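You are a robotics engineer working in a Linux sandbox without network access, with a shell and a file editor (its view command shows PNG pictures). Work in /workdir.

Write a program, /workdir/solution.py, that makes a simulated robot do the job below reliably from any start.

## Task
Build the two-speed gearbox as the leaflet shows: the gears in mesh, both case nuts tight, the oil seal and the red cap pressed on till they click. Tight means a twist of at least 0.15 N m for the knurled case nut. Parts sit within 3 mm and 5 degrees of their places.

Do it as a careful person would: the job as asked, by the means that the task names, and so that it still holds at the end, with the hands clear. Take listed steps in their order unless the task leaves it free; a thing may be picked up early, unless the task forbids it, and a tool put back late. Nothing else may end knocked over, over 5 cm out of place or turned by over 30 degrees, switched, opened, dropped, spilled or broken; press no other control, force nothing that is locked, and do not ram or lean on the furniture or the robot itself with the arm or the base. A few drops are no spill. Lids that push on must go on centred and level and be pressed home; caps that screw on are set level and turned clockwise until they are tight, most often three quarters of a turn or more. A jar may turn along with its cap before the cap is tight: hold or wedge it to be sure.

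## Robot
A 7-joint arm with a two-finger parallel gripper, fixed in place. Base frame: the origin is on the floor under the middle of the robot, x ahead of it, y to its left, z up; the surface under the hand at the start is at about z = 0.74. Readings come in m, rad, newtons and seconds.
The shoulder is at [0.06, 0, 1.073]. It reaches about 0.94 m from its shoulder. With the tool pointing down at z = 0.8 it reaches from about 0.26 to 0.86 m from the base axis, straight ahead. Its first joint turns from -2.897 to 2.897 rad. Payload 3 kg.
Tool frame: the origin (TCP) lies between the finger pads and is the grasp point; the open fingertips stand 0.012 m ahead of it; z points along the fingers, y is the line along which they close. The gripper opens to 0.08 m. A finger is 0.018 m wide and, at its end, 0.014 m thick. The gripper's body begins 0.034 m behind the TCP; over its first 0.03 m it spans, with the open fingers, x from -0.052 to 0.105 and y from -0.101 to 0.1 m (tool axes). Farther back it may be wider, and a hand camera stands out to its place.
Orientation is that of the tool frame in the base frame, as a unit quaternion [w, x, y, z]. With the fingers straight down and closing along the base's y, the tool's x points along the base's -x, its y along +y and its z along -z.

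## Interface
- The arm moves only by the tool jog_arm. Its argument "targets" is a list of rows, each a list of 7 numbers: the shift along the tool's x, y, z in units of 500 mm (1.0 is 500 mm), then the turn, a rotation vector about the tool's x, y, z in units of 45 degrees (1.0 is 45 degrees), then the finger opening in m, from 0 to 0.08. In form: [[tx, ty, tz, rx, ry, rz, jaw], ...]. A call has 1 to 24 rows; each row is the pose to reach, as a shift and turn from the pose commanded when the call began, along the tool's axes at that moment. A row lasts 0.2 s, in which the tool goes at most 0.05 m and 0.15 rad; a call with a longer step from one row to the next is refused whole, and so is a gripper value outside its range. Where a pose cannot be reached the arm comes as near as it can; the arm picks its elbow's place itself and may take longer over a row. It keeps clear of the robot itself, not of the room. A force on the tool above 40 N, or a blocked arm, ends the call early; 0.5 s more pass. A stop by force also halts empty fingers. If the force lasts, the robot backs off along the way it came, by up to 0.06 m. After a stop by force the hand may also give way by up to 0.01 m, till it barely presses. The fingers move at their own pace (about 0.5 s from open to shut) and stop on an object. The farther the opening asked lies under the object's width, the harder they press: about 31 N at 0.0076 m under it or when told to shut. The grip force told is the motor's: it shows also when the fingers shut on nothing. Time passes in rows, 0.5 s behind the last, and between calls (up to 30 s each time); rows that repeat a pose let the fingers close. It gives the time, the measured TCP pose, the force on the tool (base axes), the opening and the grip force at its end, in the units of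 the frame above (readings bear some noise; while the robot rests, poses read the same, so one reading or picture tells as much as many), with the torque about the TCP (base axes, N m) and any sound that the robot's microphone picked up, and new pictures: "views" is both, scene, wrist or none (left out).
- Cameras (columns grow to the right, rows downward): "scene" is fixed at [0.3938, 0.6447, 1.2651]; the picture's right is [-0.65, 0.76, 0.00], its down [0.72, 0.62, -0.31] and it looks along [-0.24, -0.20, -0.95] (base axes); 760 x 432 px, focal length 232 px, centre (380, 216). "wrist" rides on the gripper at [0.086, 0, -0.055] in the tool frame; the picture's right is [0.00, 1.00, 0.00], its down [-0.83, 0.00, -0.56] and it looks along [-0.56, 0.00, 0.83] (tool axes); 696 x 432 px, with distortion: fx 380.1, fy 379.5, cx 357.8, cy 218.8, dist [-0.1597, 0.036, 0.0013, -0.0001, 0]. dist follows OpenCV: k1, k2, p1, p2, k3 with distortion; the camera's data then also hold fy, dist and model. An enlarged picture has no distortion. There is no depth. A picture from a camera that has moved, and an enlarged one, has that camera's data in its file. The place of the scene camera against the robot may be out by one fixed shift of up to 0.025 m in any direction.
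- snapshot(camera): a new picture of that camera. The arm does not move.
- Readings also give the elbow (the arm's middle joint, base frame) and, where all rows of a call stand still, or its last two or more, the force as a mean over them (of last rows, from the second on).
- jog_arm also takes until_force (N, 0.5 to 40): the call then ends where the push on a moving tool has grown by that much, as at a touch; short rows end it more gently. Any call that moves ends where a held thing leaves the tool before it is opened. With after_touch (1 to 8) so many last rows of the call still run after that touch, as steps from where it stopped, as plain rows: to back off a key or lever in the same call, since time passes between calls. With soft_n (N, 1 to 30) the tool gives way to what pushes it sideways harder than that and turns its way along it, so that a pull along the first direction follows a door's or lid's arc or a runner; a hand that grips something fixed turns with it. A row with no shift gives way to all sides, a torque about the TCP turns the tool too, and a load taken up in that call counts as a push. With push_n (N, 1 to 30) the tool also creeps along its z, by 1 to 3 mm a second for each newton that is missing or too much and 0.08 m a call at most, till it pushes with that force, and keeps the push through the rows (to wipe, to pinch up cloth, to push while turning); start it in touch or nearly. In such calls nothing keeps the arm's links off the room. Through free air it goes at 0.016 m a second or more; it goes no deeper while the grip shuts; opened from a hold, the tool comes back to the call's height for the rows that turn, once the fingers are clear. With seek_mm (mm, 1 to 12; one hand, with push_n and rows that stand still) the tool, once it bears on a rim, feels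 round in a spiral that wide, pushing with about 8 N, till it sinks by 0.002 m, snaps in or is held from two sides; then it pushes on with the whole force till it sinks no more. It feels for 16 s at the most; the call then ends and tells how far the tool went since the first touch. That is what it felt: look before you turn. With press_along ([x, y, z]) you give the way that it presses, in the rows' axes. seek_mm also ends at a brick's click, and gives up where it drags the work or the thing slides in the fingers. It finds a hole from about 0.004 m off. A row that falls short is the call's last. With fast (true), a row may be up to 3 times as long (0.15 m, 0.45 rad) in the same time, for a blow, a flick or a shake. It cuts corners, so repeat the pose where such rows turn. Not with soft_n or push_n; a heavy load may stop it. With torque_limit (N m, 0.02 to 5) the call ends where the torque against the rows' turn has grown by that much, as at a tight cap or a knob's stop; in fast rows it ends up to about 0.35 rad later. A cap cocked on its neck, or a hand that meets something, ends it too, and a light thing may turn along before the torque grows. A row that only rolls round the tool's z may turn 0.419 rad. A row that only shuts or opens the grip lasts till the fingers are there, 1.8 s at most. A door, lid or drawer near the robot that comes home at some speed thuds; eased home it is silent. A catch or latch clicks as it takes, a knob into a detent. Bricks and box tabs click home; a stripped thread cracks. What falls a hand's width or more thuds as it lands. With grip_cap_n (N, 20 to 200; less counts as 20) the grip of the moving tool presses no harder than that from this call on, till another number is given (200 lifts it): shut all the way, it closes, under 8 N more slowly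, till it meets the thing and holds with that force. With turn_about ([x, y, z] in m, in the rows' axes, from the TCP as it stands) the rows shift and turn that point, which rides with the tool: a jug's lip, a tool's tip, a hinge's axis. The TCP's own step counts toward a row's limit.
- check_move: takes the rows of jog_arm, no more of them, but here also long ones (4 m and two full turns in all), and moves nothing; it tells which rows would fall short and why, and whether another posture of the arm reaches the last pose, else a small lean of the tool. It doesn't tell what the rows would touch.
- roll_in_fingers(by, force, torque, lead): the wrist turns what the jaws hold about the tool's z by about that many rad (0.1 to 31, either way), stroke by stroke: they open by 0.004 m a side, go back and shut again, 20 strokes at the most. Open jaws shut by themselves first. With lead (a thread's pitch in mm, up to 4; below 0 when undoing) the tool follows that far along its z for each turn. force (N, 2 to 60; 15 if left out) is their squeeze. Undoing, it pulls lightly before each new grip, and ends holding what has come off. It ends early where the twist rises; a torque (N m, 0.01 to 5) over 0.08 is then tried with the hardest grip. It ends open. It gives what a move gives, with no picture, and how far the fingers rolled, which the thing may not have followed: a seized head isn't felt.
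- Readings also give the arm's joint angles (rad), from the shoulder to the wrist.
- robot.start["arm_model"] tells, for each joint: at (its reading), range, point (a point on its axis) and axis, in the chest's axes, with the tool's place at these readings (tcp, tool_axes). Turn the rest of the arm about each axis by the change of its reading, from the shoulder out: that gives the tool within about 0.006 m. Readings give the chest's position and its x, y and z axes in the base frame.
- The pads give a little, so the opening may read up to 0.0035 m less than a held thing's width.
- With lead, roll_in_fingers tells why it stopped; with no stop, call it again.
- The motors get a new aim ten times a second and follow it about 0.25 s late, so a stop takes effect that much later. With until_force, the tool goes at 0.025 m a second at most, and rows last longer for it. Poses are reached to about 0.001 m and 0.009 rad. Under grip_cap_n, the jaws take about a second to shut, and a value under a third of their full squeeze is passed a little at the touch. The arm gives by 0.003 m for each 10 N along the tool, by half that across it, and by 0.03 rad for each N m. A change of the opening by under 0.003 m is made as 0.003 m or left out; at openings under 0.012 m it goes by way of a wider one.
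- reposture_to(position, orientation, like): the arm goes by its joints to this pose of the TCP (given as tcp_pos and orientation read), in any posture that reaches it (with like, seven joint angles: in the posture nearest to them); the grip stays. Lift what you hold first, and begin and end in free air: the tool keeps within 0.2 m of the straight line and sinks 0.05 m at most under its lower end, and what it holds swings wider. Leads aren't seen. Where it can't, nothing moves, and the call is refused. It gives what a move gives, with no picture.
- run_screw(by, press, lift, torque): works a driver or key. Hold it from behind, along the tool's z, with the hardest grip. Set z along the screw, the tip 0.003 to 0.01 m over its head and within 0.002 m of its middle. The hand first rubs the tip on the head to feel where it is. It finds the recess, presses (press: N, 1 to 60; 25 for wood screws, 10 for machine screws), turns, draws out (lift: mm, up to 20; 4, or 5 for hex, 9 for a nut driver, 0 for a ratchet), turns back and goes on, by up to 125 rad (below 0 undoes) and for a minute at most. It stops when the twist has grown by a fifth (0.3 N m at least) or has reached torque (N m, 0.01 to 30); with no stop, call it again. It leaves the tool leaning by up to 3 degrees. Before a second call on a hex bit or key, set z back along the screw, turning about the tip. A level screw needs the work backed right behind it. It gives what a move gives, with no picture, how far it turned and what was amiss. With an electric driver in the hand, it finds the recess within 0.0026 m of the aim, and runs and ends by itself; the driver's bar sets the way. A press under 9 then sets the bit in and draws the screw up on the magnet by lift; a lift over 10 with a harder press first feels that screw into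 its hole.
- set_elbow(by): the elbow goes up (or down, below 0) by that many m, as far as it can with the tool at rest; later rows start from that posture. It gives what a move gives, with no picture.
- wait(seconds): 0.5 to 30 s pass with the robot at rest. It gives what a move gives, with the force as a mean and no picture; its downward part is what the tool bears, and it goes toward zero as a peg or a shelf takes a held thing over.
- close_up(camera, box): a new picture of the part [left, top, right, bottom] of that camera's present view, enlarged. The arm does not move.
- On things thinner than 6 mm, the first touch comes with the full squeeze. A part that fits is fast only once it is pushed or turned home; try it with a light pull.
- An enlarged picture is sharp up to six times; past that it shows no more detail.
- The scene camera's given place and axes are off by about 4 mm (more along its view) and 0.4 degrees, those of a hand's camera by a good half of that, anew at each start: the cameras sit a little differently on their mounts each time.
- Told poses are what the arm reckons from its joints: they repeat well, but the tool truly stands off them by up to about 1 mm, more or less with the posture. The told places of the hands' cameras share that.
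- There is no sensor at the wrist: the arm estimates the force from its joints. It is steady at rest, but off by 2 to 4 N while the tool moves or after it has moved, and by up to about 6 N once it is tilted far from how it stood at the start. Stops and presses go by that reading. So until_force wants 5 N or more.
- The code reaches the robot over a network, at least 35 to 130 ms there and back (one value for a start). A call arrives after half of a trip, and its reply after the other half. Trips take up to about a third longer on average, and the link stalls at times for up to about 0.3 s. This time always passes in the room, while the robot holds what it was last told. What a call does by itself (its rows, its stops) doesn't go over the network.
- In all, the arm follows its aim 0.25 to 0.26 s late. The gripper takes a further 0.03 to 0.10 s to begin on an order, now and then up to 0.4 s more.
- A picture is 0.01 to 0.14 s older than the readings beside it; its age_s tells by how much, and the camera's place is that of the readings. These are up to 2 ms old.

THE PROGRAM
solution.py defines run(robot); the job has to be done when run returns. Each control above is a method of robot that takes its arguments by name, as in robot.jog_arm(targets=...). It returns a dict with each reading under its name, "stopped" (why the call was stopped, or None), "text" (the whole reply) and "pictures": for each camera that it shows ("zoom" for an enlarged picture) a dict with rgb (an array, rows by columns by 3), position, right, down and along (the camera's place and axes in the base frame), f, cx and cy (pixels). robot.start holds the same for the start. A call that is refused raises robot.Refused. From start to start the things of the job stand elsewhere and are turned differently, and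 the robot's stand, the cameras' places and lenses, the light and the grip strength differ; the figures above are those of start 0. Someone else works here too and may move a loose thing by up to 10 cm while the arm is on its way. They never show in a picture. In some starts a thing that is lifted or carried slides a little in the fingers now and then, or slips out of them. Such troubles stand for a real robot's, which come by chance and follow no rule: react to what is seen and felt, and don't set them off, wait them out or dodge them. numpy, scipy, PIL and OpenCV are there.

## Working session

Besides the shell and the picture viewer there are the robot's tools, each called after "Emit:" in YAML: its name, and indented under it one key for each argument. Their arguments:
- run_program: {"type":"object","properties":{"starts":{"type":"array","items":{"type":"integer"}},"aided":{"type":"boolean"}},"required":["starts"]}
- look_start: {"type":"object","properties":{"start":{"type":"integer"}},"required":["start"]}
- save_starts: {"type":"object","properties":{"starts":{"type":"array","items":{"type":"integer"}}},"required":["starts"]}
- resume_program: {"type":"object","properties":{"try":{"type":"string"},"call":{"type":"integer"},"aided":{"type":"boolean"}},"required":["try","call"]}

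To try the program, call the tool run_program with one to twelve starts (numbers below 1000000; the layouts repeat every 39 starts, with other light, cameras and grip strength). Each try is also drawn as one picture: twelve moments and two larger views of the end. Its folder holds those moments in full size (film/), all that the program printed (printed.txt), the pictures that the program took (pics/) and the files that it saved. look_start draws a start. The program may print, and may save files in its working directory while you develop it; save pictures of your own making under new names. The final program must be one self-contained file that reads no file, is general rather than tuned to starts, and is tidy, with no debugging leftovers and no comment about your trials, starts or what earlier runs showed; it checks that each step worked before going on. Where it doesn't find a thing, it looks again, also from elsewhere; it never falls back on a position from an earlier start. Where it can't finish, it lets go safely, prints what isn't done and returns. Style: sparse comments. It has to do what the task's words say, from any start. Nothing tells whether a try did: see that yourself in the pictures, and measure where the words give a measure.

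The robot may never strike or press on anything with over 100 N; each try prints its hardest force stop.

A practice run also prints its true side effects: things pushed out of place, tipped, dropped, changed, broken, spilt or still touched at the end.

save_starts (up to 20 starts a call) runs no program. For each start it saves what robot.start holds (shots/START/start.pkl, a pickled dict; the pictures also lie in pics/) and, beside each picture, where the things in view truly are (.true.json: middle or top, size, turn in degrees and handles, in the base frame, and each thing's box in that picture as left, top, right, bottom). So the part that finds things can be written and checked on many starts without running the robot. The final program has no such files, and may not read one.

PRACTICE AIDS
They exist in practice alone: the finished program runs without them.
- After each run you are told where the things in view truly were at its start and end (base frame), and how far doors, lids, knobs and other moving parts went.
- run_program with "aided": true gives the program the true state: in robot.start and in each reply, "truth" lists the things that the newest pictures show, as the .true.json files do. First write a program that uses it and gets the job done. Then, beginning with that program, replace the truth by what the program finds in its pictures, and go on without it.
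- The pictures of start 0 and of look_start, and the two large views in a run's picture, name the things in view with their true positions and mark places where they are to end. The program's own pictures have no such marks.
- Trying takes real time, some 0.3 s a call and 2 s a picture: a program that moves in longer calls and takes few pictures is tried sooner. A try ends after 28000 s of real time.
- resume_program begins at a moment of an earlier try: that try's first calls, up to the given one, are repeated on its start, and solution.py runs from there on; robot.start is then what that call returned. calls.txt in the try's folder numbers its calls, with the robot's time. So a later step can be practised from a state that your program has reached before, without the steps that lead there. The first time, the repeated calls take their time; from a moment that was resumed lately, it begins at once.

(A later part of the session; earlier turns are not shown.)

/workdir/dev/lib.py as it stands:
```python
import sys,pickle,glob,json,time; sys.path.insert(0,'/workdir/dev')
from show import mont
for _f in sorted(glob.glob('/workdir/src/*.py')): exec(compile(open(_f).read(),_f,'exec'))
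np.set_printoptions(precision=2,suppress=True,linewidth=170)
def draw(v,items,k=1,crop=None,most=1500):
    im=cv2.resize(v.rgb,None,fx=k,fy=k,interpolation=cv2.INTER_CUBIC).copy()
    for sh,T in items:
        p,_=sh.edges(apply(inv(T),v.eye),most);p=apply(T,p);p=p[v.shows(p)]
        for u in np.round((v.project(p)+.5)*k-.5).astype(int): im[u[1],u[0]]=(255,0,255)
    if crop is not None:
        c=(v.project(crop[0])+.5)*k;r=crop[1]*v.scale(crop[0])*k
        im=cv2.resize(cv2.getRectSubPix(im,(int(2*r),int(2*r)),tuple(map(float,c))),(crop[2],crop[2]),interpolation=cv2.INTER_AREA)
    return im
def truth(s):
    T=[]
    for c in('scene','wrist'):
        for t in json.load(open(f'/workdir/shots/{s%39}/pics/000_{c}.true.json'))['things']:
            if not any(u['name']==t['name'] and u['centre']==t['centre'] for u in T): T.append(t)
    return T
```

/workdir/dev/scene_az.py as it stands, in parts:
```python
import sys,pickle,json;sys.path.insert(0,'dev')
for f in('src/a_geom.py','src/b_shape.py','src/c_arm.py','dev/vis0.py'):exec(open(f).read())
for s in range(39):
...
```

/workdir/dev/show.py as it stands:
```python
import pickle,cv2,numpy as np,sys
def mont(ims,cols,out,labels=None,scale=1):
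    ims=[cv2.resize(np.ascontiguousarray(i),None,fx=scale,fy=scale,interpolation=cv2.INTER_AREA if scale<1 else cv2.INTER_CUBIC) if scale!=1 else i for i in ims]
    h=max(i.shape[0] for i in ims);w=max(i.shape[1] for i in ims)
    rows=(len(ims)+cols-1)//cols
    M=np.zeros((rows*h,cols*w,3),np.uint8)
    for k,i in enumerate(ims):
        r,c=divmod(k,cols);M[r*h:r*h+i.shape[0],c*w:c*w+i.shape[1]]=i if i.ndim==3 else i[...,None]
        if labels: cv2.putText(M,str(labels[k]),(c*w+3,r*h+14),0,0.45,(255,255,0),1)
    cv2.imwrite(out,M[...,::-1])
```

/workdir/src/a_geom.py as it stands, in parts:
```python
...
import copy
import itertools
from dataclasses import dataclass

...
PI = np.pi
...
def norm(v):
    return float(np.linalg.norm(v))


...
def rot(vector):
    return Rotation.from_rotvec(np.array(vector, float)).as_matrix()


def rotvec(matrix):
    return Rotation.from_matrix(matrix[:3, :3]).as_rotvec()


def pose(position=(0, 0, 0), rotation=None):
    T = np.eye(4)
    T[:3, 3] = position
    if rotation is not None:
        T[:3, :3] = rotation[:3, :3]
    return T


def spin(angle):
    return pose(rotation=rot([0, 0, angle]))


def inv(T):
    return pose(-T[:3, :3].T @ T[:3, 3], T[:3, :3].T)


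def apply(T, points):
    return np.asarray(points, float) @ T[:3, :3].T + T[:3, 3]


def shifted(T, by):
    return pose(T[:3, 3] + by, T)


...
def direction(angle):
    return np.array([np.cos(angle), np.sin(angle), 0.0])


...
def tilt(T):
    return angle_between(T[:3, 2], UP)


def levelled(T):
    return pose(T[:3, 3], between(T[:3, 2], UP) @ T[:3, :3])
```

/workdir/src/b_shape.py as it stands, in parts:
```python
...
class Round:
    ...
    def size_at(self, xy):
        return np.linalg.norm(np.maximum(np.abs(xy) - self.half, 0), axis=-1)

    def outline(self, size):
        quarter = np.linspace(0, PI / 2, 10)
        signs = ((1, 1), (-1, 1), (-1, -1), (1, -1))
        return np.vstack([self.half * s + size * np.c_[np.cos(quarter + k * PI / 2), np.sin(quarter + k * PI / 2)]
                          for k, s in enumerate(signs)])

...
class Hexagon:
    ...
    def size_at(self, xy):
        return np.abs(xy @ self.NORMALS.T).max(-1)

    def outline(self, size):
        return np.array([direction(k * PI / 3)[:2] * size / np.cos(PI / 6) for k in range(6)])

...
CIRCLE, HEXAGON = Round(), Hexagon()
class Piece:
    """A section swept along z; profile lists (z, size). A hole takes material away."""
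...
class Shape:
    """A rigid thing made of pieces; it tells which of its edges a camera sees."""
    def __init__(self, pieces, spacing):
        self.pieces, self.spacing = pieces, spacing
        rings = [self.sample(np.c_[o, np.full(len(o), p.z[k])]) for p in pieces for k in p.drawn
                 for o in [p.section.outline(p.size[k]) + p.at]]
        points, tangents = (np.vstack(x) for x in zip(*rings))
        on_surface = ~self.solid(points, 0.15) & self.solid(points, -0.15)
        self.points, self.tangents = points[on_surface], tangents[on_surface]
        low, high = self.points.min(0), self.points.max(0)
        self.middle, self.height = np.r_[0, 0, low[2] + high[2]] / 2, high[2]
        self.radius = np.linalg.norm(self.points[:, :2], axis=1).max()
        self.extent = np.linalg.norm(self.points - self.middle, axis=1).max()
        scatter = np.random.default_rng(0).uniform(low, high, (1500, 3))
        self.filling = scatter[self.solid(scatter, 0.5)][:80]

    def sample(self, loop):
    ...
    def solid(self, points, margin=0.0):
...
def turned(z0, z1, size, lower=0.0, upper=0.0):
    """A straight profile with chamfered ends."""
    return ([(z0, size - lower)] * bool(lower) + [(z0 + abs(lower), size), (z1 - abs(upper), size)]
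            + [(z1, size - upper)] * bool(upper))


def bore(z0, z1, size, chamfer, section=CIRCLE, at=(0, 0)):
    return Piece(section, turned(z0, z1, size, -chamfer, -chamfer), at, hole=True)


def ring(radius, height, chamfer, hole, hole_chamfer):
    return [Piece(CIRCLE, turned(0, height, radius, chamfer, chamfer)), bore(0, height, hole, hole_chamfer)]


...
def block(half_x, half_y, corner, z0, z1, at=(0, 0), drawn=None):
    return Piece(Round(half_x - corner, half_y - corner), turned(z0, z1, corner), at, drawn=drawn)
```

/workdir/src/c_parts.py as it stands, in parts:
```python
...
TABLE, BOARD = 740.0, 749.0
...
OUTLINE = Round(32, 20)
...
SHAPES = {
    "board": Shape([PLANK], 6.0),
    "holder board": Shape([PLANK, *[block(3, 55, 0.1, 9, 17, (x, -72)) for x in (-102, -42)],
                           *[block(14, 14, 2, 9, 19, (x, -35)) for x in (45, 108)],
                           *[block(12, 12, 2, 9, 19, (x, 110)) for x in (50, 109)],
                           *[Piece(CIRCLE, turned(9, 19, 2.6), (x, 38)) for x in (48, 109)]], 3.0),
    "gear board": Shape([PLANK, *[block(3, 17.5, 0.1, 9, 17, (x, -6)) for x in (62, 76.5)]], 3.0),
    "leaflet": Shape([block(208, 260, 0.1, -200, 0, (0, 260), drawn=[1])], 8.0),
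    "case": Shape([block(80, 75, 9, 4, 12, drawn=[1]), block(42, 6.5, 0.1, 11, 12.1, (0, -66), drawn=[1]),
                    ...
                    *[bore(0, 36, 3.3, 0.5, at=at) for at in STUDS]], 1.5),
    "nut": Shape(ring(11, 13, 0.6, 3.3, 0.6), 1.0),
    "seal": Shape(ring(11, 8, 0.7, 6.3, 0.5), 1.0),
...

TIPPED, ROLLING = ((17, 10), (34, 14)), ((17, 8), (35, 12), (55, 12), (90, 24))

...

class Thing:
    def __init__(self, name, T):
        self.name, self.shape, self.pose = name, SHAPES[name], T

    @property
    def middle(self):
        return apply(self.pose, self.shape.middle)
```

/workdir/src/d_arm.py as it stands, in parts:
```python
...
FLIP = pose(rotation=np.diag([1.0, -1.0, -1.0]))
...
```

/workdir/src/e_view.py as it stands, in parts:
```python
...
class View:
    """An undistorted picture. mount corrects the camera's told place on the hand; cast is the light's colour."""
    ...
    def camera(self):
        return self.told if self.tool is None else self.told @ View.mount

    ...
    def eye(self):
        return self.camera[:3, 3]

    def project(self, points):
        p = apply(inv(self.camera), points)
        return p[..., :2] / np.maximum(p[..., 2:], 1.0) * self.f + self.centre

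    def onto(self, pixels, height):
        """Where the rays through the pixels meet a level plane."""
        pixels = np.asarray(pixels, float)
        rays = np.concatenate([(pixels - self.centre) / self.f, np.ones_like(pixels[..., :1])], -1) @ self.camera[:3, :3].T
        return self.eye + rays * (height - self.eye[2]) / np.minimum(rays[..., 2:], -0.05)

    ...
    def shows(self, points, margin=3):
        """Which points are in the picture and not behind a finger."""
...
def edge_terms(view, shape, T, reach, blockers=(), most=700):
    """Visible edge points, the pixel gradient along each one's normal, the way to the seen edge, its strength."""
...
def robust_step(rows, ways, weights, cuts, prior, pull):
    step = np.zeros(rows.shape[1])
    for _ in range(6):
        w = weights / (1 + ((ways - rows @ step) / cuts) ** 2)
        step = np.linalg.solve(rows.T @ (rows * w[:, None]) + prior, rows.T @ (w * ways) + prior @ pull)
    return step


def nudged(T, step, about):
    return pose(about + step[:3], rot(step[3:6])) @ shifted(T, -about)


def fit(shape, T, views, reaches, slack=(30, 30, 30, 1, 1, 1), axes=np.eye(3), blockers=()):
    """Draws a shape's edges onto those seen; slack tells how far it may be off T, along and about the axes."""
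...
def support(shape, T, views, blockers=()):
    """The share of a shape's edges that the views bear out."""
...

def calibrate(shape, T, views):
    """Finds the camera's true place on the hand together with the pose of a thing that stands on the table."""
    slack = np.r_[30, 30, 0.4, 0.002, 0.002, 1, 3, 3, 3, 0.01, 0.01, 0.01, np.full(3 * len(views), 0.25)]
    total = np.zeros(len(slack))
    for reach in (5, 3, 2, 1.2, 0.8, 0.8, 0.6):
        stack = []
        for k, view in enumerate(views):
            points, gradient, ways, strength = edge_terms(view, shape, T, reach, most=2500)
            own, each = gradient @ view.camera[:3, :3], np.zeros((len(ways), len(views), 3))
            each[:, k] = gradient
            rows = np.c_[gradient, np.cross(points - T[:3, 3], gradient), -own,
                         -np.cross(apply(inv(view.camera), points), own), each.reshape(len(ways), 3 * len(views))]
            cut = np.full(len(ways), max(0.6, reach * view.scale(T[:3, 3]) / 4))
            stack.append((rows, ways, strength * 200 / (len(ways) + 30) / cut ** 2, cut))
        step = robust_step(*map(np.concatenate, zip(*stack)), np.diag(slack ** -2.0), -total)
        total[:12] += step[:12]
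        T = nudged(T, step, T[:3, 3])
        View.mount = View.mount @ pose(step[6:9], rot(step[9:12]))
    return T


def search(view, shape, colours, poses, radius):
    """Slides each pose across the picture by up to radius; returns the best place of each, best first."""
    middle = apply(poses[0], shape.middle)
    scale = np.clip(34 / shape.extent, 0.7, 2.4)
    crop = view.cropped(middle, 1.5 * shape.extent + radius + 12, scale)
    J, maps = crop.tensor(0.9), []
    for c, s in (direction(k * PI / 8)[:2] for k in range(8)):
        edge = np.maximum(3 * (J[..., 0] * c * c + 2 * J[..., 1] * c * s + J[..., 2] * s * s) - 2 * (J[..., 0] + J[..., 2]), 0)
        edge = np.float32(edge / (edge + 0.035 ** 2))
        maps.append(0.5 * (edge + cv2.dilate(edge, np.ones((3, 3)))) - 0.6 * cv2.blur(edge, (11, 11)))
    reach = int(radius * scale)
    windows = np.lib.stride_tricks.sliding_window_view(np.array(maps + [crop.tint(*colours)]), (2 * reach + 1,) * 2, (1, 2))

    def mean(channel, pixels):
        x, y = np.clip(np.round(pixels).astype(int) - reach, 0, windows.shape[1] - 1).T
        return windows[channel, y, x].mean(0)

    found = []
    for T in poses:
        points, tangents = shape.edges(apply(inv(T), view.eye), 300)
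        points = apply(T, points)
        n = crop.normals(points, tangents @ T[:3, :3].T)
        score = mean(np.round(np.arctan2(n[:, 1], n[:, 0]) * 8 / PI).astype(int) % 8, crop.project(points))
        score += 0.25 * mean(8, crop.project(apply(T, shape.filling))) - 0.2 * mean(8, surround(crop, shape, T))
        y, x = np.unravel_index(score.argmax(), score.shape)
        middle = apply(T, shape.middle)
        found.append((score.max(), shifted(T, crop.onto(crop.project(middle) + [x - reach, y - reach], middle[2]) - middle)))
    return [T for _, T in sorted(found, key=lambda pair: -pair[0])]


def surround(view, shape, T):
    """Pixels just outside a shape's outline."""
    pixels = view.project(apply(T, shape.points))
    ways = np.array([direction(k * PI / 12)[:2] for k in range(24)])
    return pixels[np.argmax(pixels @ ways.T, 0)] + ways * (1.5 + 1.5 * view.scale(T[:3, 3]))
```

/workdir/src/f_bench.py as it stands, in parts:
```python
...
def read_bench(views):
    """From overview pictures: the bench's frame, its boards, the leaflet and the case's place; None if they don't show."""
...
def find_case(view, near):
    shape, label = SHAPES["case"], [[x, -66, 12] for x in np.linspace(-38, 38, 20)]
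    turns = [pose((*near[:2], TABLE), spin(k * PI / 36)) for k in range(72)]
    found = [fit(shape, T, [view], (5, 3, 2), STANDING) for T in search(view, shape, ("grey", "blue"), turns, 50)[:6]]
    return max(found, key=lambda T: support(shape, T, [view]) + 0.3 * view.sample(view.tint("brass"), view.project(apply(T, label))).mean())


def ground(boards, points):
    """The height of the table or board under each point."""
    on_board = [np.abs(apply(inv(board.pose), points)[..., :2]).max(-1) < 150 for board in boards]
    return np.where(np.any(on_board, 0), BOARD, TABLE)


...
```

```bash
cd /workdir && python3 - <<'E'
s=open('src/e_view.py').read()
i=s.index('def calibrate(');j=s.index('def search(')
s=s[:i]+'''def calibrate(shape, T, views):
    """Finds the camera's true place on the hand together with the pose of a thing that stands on the table."""
    slack = np.r_[30, 30, 0.3, 0.002, 0.002, 1, 3, 3, 5, 0.006, 0.006, 0.006, np.full(3 * len(views), 0.3)]
    total, terms = np.zeros(len(slack)), []
    for view in views:
        own = search(view, shape, ("grey", "blue"), [T @ spin(turn) for turn in (0, -0.02, 0.02)], 12)[0]
        own = fit(shape, own, [view], (4, 3, 2, 1.5, 1, 0.8, 0.6), (9, 9, 9, 0.02, 0.02, 0.1))
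        points, gradient, ways, strength = edge_terms(view, shape, own, 0.6, most=2500)
        terms.append((apply(inv(own), points), apply(inv(view.camera), points), gradient @ view.camera[:3, :3], ways, strength))
    for cut in (30, 5, 1, 0.7):
        stack = []
        for k, (view, (model, seen, slope, ways, strength)) in enumerate(zip(views, terms)):
            points, gradient = apply(T, model), slope @ view.camera[:3, :3].T
            each = np.zeros((len(ways), len(views), 3))
            each[:, k] = gradient
            rows = np.c_[gradient, np.cross(points - T[:3, 3], gradient), -slope, -np.cross(seen, slope), each.reshape(len(ways), -1)]
            ways = ways + np.sum(slope * (seen - apply(inv(view.camera), points)), 1)
            stack.append((rows, ways, strength * 500 / (len(ways) + 30), np.full(len(ways), cut)))
        step = robust_step(*map(np.concatenate, zip(*stack)), np.diag(slack ** -2.0), -total)
        total[:12] += step[:12]
        T = nudged(T, step, T[:3, 3])
        View.mount = View.mount @ pose(step[6:9], rot(step[9:12]))
    return T


'''+s[j:]
open('src/e_view.py','w').write(s)
s=open('src/b_shape.py').read()
s=s.replace('''        scatter = np.random.default_rng(0).uniform(low, high, (1500, 3))
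        self.filling = scatter[self.solid(scatter, 0.5)][:80]''','''        scatter = np.random.default_rng(0).uniform(low - 0.1, high + 0.1, (3000, 3))
        self.filling = scatter[self.solid(scatter, 0.4)][:80]''')
open('src/b_shape.py','w').write(s)
E
cat > /tmp/s.py <<'E'
exec(open('dev/lib.py').read())
sh=SHAPES['case'];print({k:len(v.filling) for k,v in SHAPES.items()})
for s in(0,1,9,2):
    L=pickle.load(open(f'runs/009_start{s}/survey.pkl','rb'));View.mount=np.eye(4)
    V=[View(l['pic'],l['tool']) for l in L];t=truth(s)[0]
    C=find_case(V[2],np.array(t['centre'])*1000)
    for k in range(2):
        C=calibrate(sh,C,V[2:6]);print(C[:3,3],View.mount[:3,3],np.degrees(rotvec(View.mount)),[round(support(sh,C,[v]),2) for v in V[2:6]])
    if s==9:
        ims=[]
        for v in V[2:]:
            p=np.array([125,640,751.])
        import copy
E
python3 /tmp/s.py
```

```text
{'board': 0, 'holder board': 80, 'gear board': 0, 'leaflet': 0, 'case': 80, 'bearing': 80, 'lay shaft': 80, 'main shaft': 80, 'large gear': 80, 'pinion': 80, 'large brass gear': 80, 'small brass gear': 80, 'selector ring': 80, 'spacer': 80, 'washer': 80, 'dowel': 80, 'gasket': 80, 'cover': 80, 'nut': 80, 'seal': 80, 'sprocket': 80, 'cap': 80}
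[148.81 579.55 740.26] [-1.12 -1.96  1.24] [ 0.12 -0.08  0.05] [0.7, 0.69, 0.65, 0.61]
[148.82 579.55 740.23] [-1.1  -1.99  1.27] [ 0.12 -0.09  0.07] [0.7, 0.69, 0.65, 0.61]
[447.01 367.36 740.15] [-0.31 -0.93  5.75] [ 0.08  0.08 -0.14] [0.73, 0.66, 0.65, 0.63]
[446.98 367.36 740.11] [-0.47 -0.93  5.79] [ 0.08  0.11 -0.19] [0.73, 0.66, 0.65, 0.63]
[209.72 633.86 739.8 ] [ 0.34 -2.56 -0.62] [ 0.21 -0.04  0.15] [0.54, 0.51, 0.49, 0.51]
[209.7  633.84 739.73] [ 0.42 -2.55 -0.57] [ 0.22 -0.06  0.19] [0.53, 0.52, 0.48, 0.51]
[571.38 283.37 739.93] [0.08 0.05 0.88] [0.13 0.03 0.16] [0.65, 0.62, 0.57, 0.57]
[571.39 283.34 739.83] [0.2  0.05 0.96] [0.14 0.   0.21] [0.66, 0.62, 0.58, 0.57]
```

```bash
cd /workdir && python3 - <<'E'
s=open('src/b_shape.py').read()
s=s.replace('''        self.filling = scatter[self.solid(scatter, 0.4)][:80]
''','''        self.filling = scatter[self.solid(scatter, 0.4)][:80]
        walls = [self.sample(np.c_[o, np.full(len(o), z)])[0][::2] for p in pieces if not p.hole
                 for z in np.linspace(p.z[0], p.z[-1], 2 + int(np.ptp(p.z) / 8))
                 for o in [p.section.outline(np.interp(z, p.z, p.size)) + p.at]]
        self.skin = np.vstack(walls + [self.points[::3]])
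''')
open('src/b_shape.py','w').write(s)

s=open('src/c_parts.py').read()
s=s.replace('''    "nut": Shape(ring(11, 13, 0.6, 3.3, 0.6), 1.0),''','''    "nut": Shape([Piece(CIRCLE, turned(0, 4, 6.5)), Piece(CIRCLE, turned(4, 13, 11, 0.4, 0.4)), bore(0, 13, 3.3, 0.6)], 1.0),''')
s=s.replace('block(208, 260, 0.1, -200, 0, (0, 260), drawn=[1])','block(208, 260, 0.1, -90, 0, (0, 260), drawn=[1])')
i=s.index('TIPPED, ROLLING');j=s.index('class Thing:')
s=s[:i]+'''TIPPED = ((17, 10), (34, 14))
ROLLING = ((17, 8), (35, 12), (55, 12), (90, 24))
TUMBLING = ROLLING + ((125, 12), (145, 12), (163, 8))


def around(width, count=24, first=0.0):
    """Grips across a part's axis: the middle of each, the camera's side and the width held."""
    return [((0, 0), first + 2 * PI * k / count, width) for k in range(count)]


def along_band():
    spots = [((x, y), 0.0) for x in (-6, 8, 15, 22) for y in (-46, 46)]
    spots += [((32 + 26 * np.cos(a), side * (20 + 26 * np.sin(a))), side * a + PI / 2) for a in (1.05, 1.3) for side in (1, -1)]
    return [(at, turn + half, 12.5) for at, turn in spots for half in (0, PI)]


@dataclass
class Kind:
    """How a part looks, may lie and is held."""
    colours: tuple
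    leans: tuple            # (degrees, directions to try)
    grips: list
    tip: float              # height of the fingertips over the part's foot
    span: tuple             # the heights between which the fingers may bear on it
    period: float = 0.0     # the turn after which its outline repeats
    phases: int = 1
    count: int = 1
    raised: float = 0.0     # height of its rest over the board
    sided: bool = False     # has a right way up


KINDS = {
    "bearing": Kind(("blue", "grey"), TIPPED, around(32), 5.5, (0.7, 9.3), count=2),
    "lay shaft": Kind(("grey",), ((92, 40),), around(13, 6), 25, (12, 42), PI / 3, 4, sided=True),
    "main shaft": Kind(("grey",), ((91, 48),), around(12), 46, (45, 66), PI / 3, 4, raised=1, sided=True),
    "large gear": Kind(("grey",), TIPPED, around(55.7, 26), 2, (0, 9), 2 * PI / 26, 3),
    "pinion": Kind(("grey",), TIPPED, around(29.5, 26, PI / 2), 4, (0, 9), 2 * PI / 13, 5),
    "selector ring": Kind(("grey",), ROLLING, around(32), 1.5, (0.4, 11.6), PI / 3, 2),
    "spacer": Kind(("bronze",), ROLLING, around(22), 3, (0.5, 11.5)),
    "small brass gear": Kind(("brass",), TIPPED, around(37.7, 34, PI / 2), 2, (0, 9), 2 * PI / 17, 4),
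    "large brass gear": Kind(("brass",), TIPPED, around(47.6, 22), 4, (0, 9), 2 * PI / 22, 3),
    "washer": Kind(("grey",), TIPPED, around(26), -2.5, (0, 2), raised=8),
    "dowel": Kind(("brass",), ((65, 16), (90, 24)), around(8), 11, (0.8, 21.2), count=2),
    "gasket": Kind(("green",), (), along_band(), -2.5, (0, 1.5), 2 * PI, 72, raised=8, sided=True),
    "cover": Kind(("grey",), (), around(34, 2), 37.5, (37, 46), 2 * PI, 72, sided=True),
    "nut": Kind(("grey",), TUMBLING, around(22), 5, (4.4, 12.6), count=2, sided=True),
    "seal": Kind(("deep green", "green"), ROLLING, around(22), 2, (0.7, 7.3)),
    "sprocket": Kind(("grey",), TIPPED, around(52, 12), 1.2, (2, 6), PI / 6, 4),
    "cap": Kind(("red",), TUMBLING, around(18), 2, (0, 10.8), sided=True),
}


'''+s[j:]
open('src/c_parts.py','w').write(s)

s=open('src/f_bench.py').read()
i=s.index('def ground(')
s=s[:i]+'''def ground(boards, points, margin=0.0):
    """The height of the table or board under each point."""
    on_board = [np.abs(apply(inv(board.pose), points)[..., :2]).max(-1) < 150 + margin for board in boards]
    return np.where(np.any(on_board, 0), BOARD, TABLE)


# ---------------------------------------------------------------- finding parts

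SURE, LIKELY = 0.55, 0.3


def attitudes(kind, leaning):
    """The rotations to try for a part: standing, or leaning and lying."""
    leans = kind.leans if leaning else ((0, 1), (180, 1))[:1 + (kind.leans is TUMBLING)]
    phases = min(kind.phases, 3) if leaning else kind.phases
    return [rot(direction(2 * PI * k / count) * np.radians(angle)) @ rot([0, 0, kind.period * n / phases])
            for angle, count in leans for k in range(count) for n in range(phases)]


def likeness(thing, views, blockers=()):
    """How well the pictures bear a part out, by its edges and its colour."""
    inside, outside = [], []
    for view in views:
        tint, filling = view.tint(*KINDS[thing.name].colours), apply(thing.pose, thing.shape.filling)
        glare = np.float32(0.7) * (view.rgb.max(-1) > 247)
        inside += list(view.sample(np.maximum(tint, glare), view.project(filling))[view.shows(filling)])
        outside += list(view.sample(tint, surround(view, thing.shape, thing.pose)))
    mirroring = 2.5 if "shaft" in thing.name else 1.25
    colour = np.clip(mirroring * np.sum(inside) / (len(inside) + 2), 0, 1) * (1 - 0.7 * np.mean(outside))
    return support(thing.shape, thing.pose, views, blockers) * (0.2 + 0.8 * colour)


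def locate(name, view, near, radius, boards, leaning):
    """The best pose of a standing or a leaning part within radius of a place, after its likeness."""
    kind, shape, poses, found = KINDS[name], SHAPES[name], [], []
    for R in attitudes(kind, leaning):
        T = pose((0, 0, 0), R) @ pose(-shape.middle)
        rise = np.ptp(apply(T, shape.points)[:, 2]) / 2
        height = TABLE + rise + 4 * (abs(R[2, 2]) < 0.1) if leaning else ground(boards, near) + kind.raised + rise
        poses.append(shifted(T, view.onto(view.project(near), height)))
    for T in search(view, shape, kind.colours, poses, radius)[:5 if leaning else 3] if poses else []:
        thing = refined(Thing(name, T), view, boards, 0.15 if leaning or shape.radius > 50 else 0.03)
        found.append((likeness(thing, [view], boards) - 0.03 * leaning, thing))
    return max(found, key=lambda pair: pair[0], default=(0.0, None))


def refined(thing, view, boards, lean):
    """The part fitted to a picture, and set level on the surface that it seems to stand on."""
    shape = thing.shape
    T = fit(shape, thing.pose, [view], (3.5, 2.5, 1.5, 1, 0.7)[shape.radius < 50:], (9, 9, 4, lean, lean, 0.2), blockers=boards)
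    if T[2, 2] < 0 and not KINDS[thing.name].sided:
        T = T @ pose(2 * shape.middle, FLIP)
    rests = [ground(boards, T[:3, 3]), BOARD + KINDS[thing.name].raised]
    rest = min(rests, key=lambda z: abs(z - T[2, 3]))
    if tilt(T) < (0.02 if shape.radius > 50 else 0.06) and abs(rest - T[2, 3]) < 4:
        middle = view.onto(view.project(apply(T, shape.middle)), rest + shape.middle[2])
        T = fit(shape, pose(middle - shape.middle, levelled(T)), [view], (1, 0.7), (3, 3, 0.2, 0.002, 0.002, 0.1), blockers=boards)
    return Thing(thing.name, T)


def with_bore(thing, view, blockers=()):
    """A gear turned by whole teeth till its six-sided bore agrees with the picture too."""
    if thing.name not in ("pinion", "small brass gear", "sprocket"):
        return thing
    period = KINDS[thing.name].period
    turns = [thing.pose @ spin(k * period) for k in range(2 if thing.name == "sprocket" else round(2 * PI / period))]
    hub = hub_of(thing.name)
    return Thing(thing.name, max(turns, key=lambda T: support(hub, T, [view], blockers)))


@functools.cache
def hub_of(name):
    outer, *_, hole = SHAPES[name].pieces
    return Shape([Piece(CIRCLE, turned(0, hole.z[-1], 11), drawn=[]), hole], 0.4)


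def blots(view, name):
    """Places in a picture where a blot of a part's colour and size lies, each after its strength."""
    kind, shape = KINDS[name], SHAPES[name]
    scale = view.scale(view.onto(view.centre, BOARD))
    size = min(shape.radius, 45) * scale
    tint = view.tint(*kind.colours[:1]) if name == "bearing" else view.tint(*kind.colours)
    if kind.colours[0] in ("grey", "brass"):
        tint = np.maximum(tint, np.float32(0.6) * (view.rgb.max(-1) > 247))
    shrink = max(1, int(size / 6))
    tint, size = cv2.blur(tint, (shrink, shrink))[::shrink, ::shrink], size / shrink
    strength = cv2.GaussianBlur(tint, (0, 0), 0.8 * size) - cv2.GaussianBlur(tint, (0, 0), 1.9 * size)
    y, x = np.nonzero((strength > 0.03) & (strength == cv2.dilate(strength, np.ones((int(1.5 * size) | 1,) * 2))))
    pixels = np.c_[x, y] * shrink
    room = np.minimum(pixels, view.size - pixels).min(1) / scale
    places = view.onto(pixels, BOARD + min(shape.height / 2, 25))
    return [(s * min(1, r / (shape.extent + 8)), p) for s, r, p in zip(strength[y, x], room, places) if r > 0.6 * shape.radius + 3]


def covers(thing, place, margin):
    """Whether a place lies within a thing's outline as seen from above."""
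    hull = cv2.convexHull(np.float32(apply(thing.pose, thing.shape.skin)[:, :2]))
    if thing.name == "gasket" and OUTLINE.size_at(apply(inv(thing.pose), place)[:2]) < 19 - margin:
        return False
    return cv2.pointPolygonTest(hull, tuple(map(float, place[:2])), True) > -margin


def take_stock(views, wanted, boards, taken):
    """The wanted parts (names, with repeats) that the pictures show clear of the things taken."""
    found, guesses = [], []
    for leaning in (False, True):
        for name in sorted(set(wanted), key=lambda name: (-SHAPES[name].radius, name)):
            seeds, tried = [(*blot, view) for view in views for blot in blots(view, name)], []
            for _, place, view in sorted(seeds, key=lambda seed: -seed[0]):
                if sum(thing.name == name for thing in found) >= wanted.count(name) or len(tried) >= 24:
                    break
                if any(covers(thing, place, 2) for thing in taken + found) or sum(norm(place - p) < 20 for p in tried) >= 2:
                    continue
                tried.append(place)
                score, thing = locate(name, view, place, 8 + 0.35 * SHAPES[name].extent, boards, leaning)
                if score > SURE:
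                    found.append(thing)
                elif score > 0.2:
                    guesses.append((score, thing))
    for _, guess in sorted(guesses, key=lambda pair: -pair[0]):
        if (sum(thing.name == guess.name for thing in found) < wanted.count(guess.name)
                and not any(covers(thing, guess.middle, 2) for thing in taken + found)):
            found.append(guess)
    return found


'''
open('src/f_bench.py','w').write(s)
s=open('src/a_geom.py').read().replace('import itertools\n','import functools\nimport itertools\n');open('src/a_geom.py','w').write(s)
E
cat > dev/t_survey.py <<'E'
exec(open('dev/lib.py').read())
for s in map(int,sys.argv[1:]):
    L=pickle.load(open(f'runs/009_start{s}/survey.pkl','rb'));View.mount=np.eye(4);View.cast=np.zeros(2)
    V=[View(l['pic'],l['tool']) for l in L];t0=time.time()
    F,B,leaf,c=read_bench(V[:2]);C=find_case(V[2],c);C=calibrate(SHAPES['case'],C,V[2:6])
    found=take_stock(V[6:],[n for n,k in KINDS.items() for _ in range(k.count)],B,[Thing('case',C),leaf]);print(s,'time',time.time()-t0,len(found))
    keep=[max(((likeness(t,[v],B),t,v) for v in V[6:] if v.shows(t.middle[None])[0]),key=lambda x:x[0]) for t in found]
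    mont([draw(f[2],[(f[1].shape,f[1].pose)],3,(f[1].middle,f[1].shape.extent+8,150),500) for f in keep],10,f'v/s{s}.png',[f'{f[1].name[:7]} {f[0]:.2f} {np.degrees(tilt(f[1].pose)):.0f}' for f in keep])
    pickle.dump((F,[b.pose for b in B],leaf.pose,C,View.mount,View.cast,[(t.name,t.pose) for t in found]),open(f'dev/world{s}.pkl','wb'))
E
python3 dev/t_survey.py 0 2 > v/o1.txt & python3 dev/t_survey.py 1 9; wait; cat v/o1.txt; python3 -c "
import cv2,numpy as np
cv2.imwrite('v/m1.png',np.vstack([cv2.imread(f'v/s{s}.png') for s in (0,1,2,9)]))"
```

```text
Traceback (most recent call last):
  File "/workdir/dev/t_survey.py", line 6, in <module>
    found=take_stock(V[6:],[n for n,k in KINDS.items() for _ in range(k.count)],B,[Thing('case',C),leaf]);print(s,'time',time.time()-t0,len(found))
  File "/workdir/src/f_bench.py", line 183, in take_stock
    score, thing = locate(name, view, place, 8 + 0.35 * SHAPES[name].extent, boards, leaning)
                   ~~~~~~^^^^^^^^^^^^^^^^^^^^^^^^^^^^^^^^^^^^^^^^^^^^^^^^^^^^^^^^^^^^^^^^^^^^
  File "/workdir/src/f_bench.py", line 110, in locate
    thing = refined(Thing(name, T), view, boards, 0.15 if leaning or shape.radius > 50 else 0.03)
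  File "/workdir/src/f_bench.py", line 118, in refined
    T = fit(shape, thing.pose, [view], (3.5, 2.5, 1.5, 1, 0.7)[shape.radius < 50:], (9, 9, 4, lean, lean, 0.2), blockers=boards)
                                       ~~~~~~~~~~~~~~~~~~~~~~~^^^^^^^^^^^^^^^^^^^^
TypeError: slice indices must be integers or None or have an __index__ method
Traceback (most recent call last):
  File "/workdir/dev/t_survey.py", line 6, in <module>
    found=take_stock(V[6:],[n for n,k in KINDS.items() for _ in range(k.count)],B,[Thing('case',C),leaf]);print(s,'time',time.time()-t0,len(found))
  File "/workdir/src/f_bench.py", line 183, in take_stock
    score, thing = locate(name, view, place, 8 + 0.35 * SHAPES[name].extent, boards, leaning)
                   ~~~~~~^^^^^^^^^^^^^^^^^^^^^^^^^^^^^^^^^^^^^^^^^^^^^^^^^^^^^^^^^^^^^^^^^^^^
  File "/workdir/src/f_bench.py", line 110, in locate
    thing = refined(Thing(name, T), view, boards, 0.15 if leaning or shape.radius > 50 else 0.03)
  File "/workdir/src/f_bench.py", line 118, in refined
    T = fit(shape, thing.pose, [view], (3.5, 2.5, 1.5, 1, 0.7)[shape.radius < 50:], (9, 9, 4, lean, lean, 0.2), blockers=boards)
                                       ~~~~~~~~~~~~~~~~~~~~~~~^^^^^^^^^^^^^^^^^^^^
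TypeError: slice indices must be integers or None or have an __index__ method
```

View /workdir/v/m1.png

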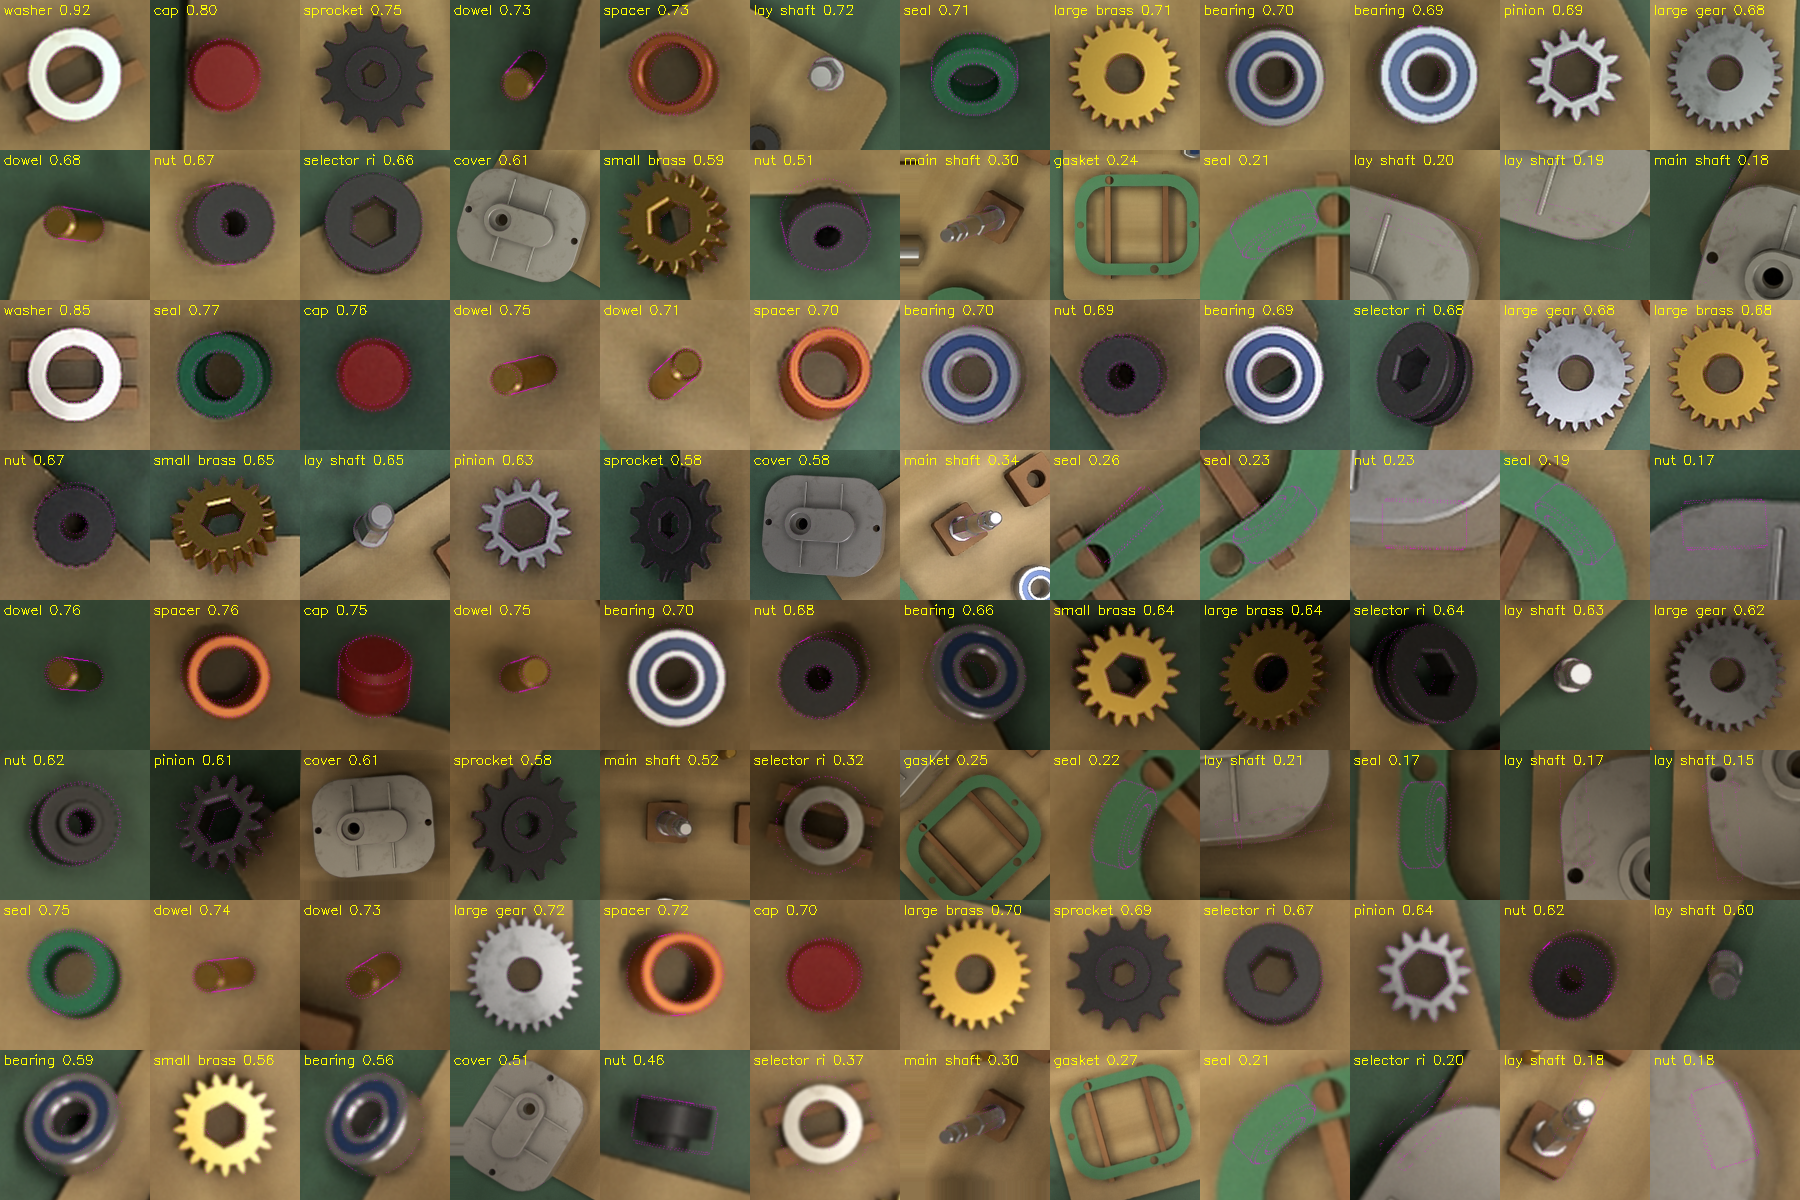

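```bash
cd /workdir && sed -i 's/(3.5, 2.5, 1.5, 1, 0.7)\[shape.radius < 50:\]/(3.5, 2.5, 1.5, 1, 0.7)[int(shape.radius < 50):]/' src/f_bench.py && (python3 dev/t_survey.py 0 2 > v/o1.txt & python3 dev/t_survey.py 1 9; wait; cat v/o1.txt; python3 -c "
import pickle,numpy as np
for s in(0,1,2,9):
    print(s,[(n,int(np.degrees(np.arccos(min(1,T[2,2])))),round(T[2,3])) for n,T in pickle.load(open(f'dev/world{s}.pkl','rb'))[-1]])")
```

```text
1 time 27.04832434654236 20
9 time 48.97933602333069 20
0 time 21.446463108062744 20
2 time 28.088503122329712 20
0 [('cover', 0, 749), ('large gear', 0, 744), ('sprocket', 1, 757), ('large brass gear', 0, 749), ('small brass gear', 0, 749), ('bearing', 0, 749), ('bearing', 0, 749), ('selector ring', 0, 749), ('pinion', 0, 749), ('washer', 0, 757), ('nut', 1, 745), ('spacer', 0, 749), ('cap', 178, 757), ('lay shaft', 0, 749), ('main shaft', 0, 750), ('dowel', 0, 749), ('dowel', 0, 740), ('nut', 27, 738), ('seal', 36, 743), ('gasket', 1, 758)]
1 [('cover', 5, 749), ('large gear', 0, 744), ('large brass gear', 0, 743), ('bearing', 0, 749), ('bearing', 1, 744), ('pinion', 0, 744), ('washer', 0, 757), ('nut', 1, 745), ('nut', 0, 749), ('seal', 0, 749), ('spacer', 0, 749), ('cap', 178, 749), ('lay shaft', 0, 749), ('main shaft', 0, 750), ('dowel', 0, 749), ('dowel', 0, 749), ('sprocket', 20, 751), ('small brass gear', 24, 743), ('selector ring', 30, 750), ('gasket', 2, 754)]
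2 [('cover', 0, 749), ('gasket', 0, 757), ('large gear', 0, 749), ('small brass gear', 0, 749), ('bearing', 0, 749), ('washer', 0, 757), ('nut', 1, 745), ('nut', 0, 744), ('seal', 0, 749), ('spacer', 0, 749), ('lay shaft', 0, 744), ('main shaft', 0, 750), ('dowel', 0, 749), ('dowel', 0, 740), ('sprocket', 17, 749), ('large brass gear', 20, 746), ('bearing', 35, 748), ('selector ring', 22, 743), ('pinion', 26, 744), ('cap', 141, 748)]
9 [('gasket', 0, 757), ('large gear', 0, 749), ('sprocket', 0, 753), ('large brass gear', 0, 745), ('selector ring', 0, 749), ('pinion', 0, 749), ('washer', 0, 757), ('nut', 1, 744), ('seal', 0, 749), ('spacer', 0, 749), ('cap', 179, 754), ('lay shaft', 0, 740), ('dowel', 0, 749), ('dowel', 0, 749), ('bearing', 19, 742), ('bearing', 27, 745), ('nut', 90, 753), ('small brass gear', 13, 745), ('cover', 1, 749), ('main shaft', 0, 749)]
```

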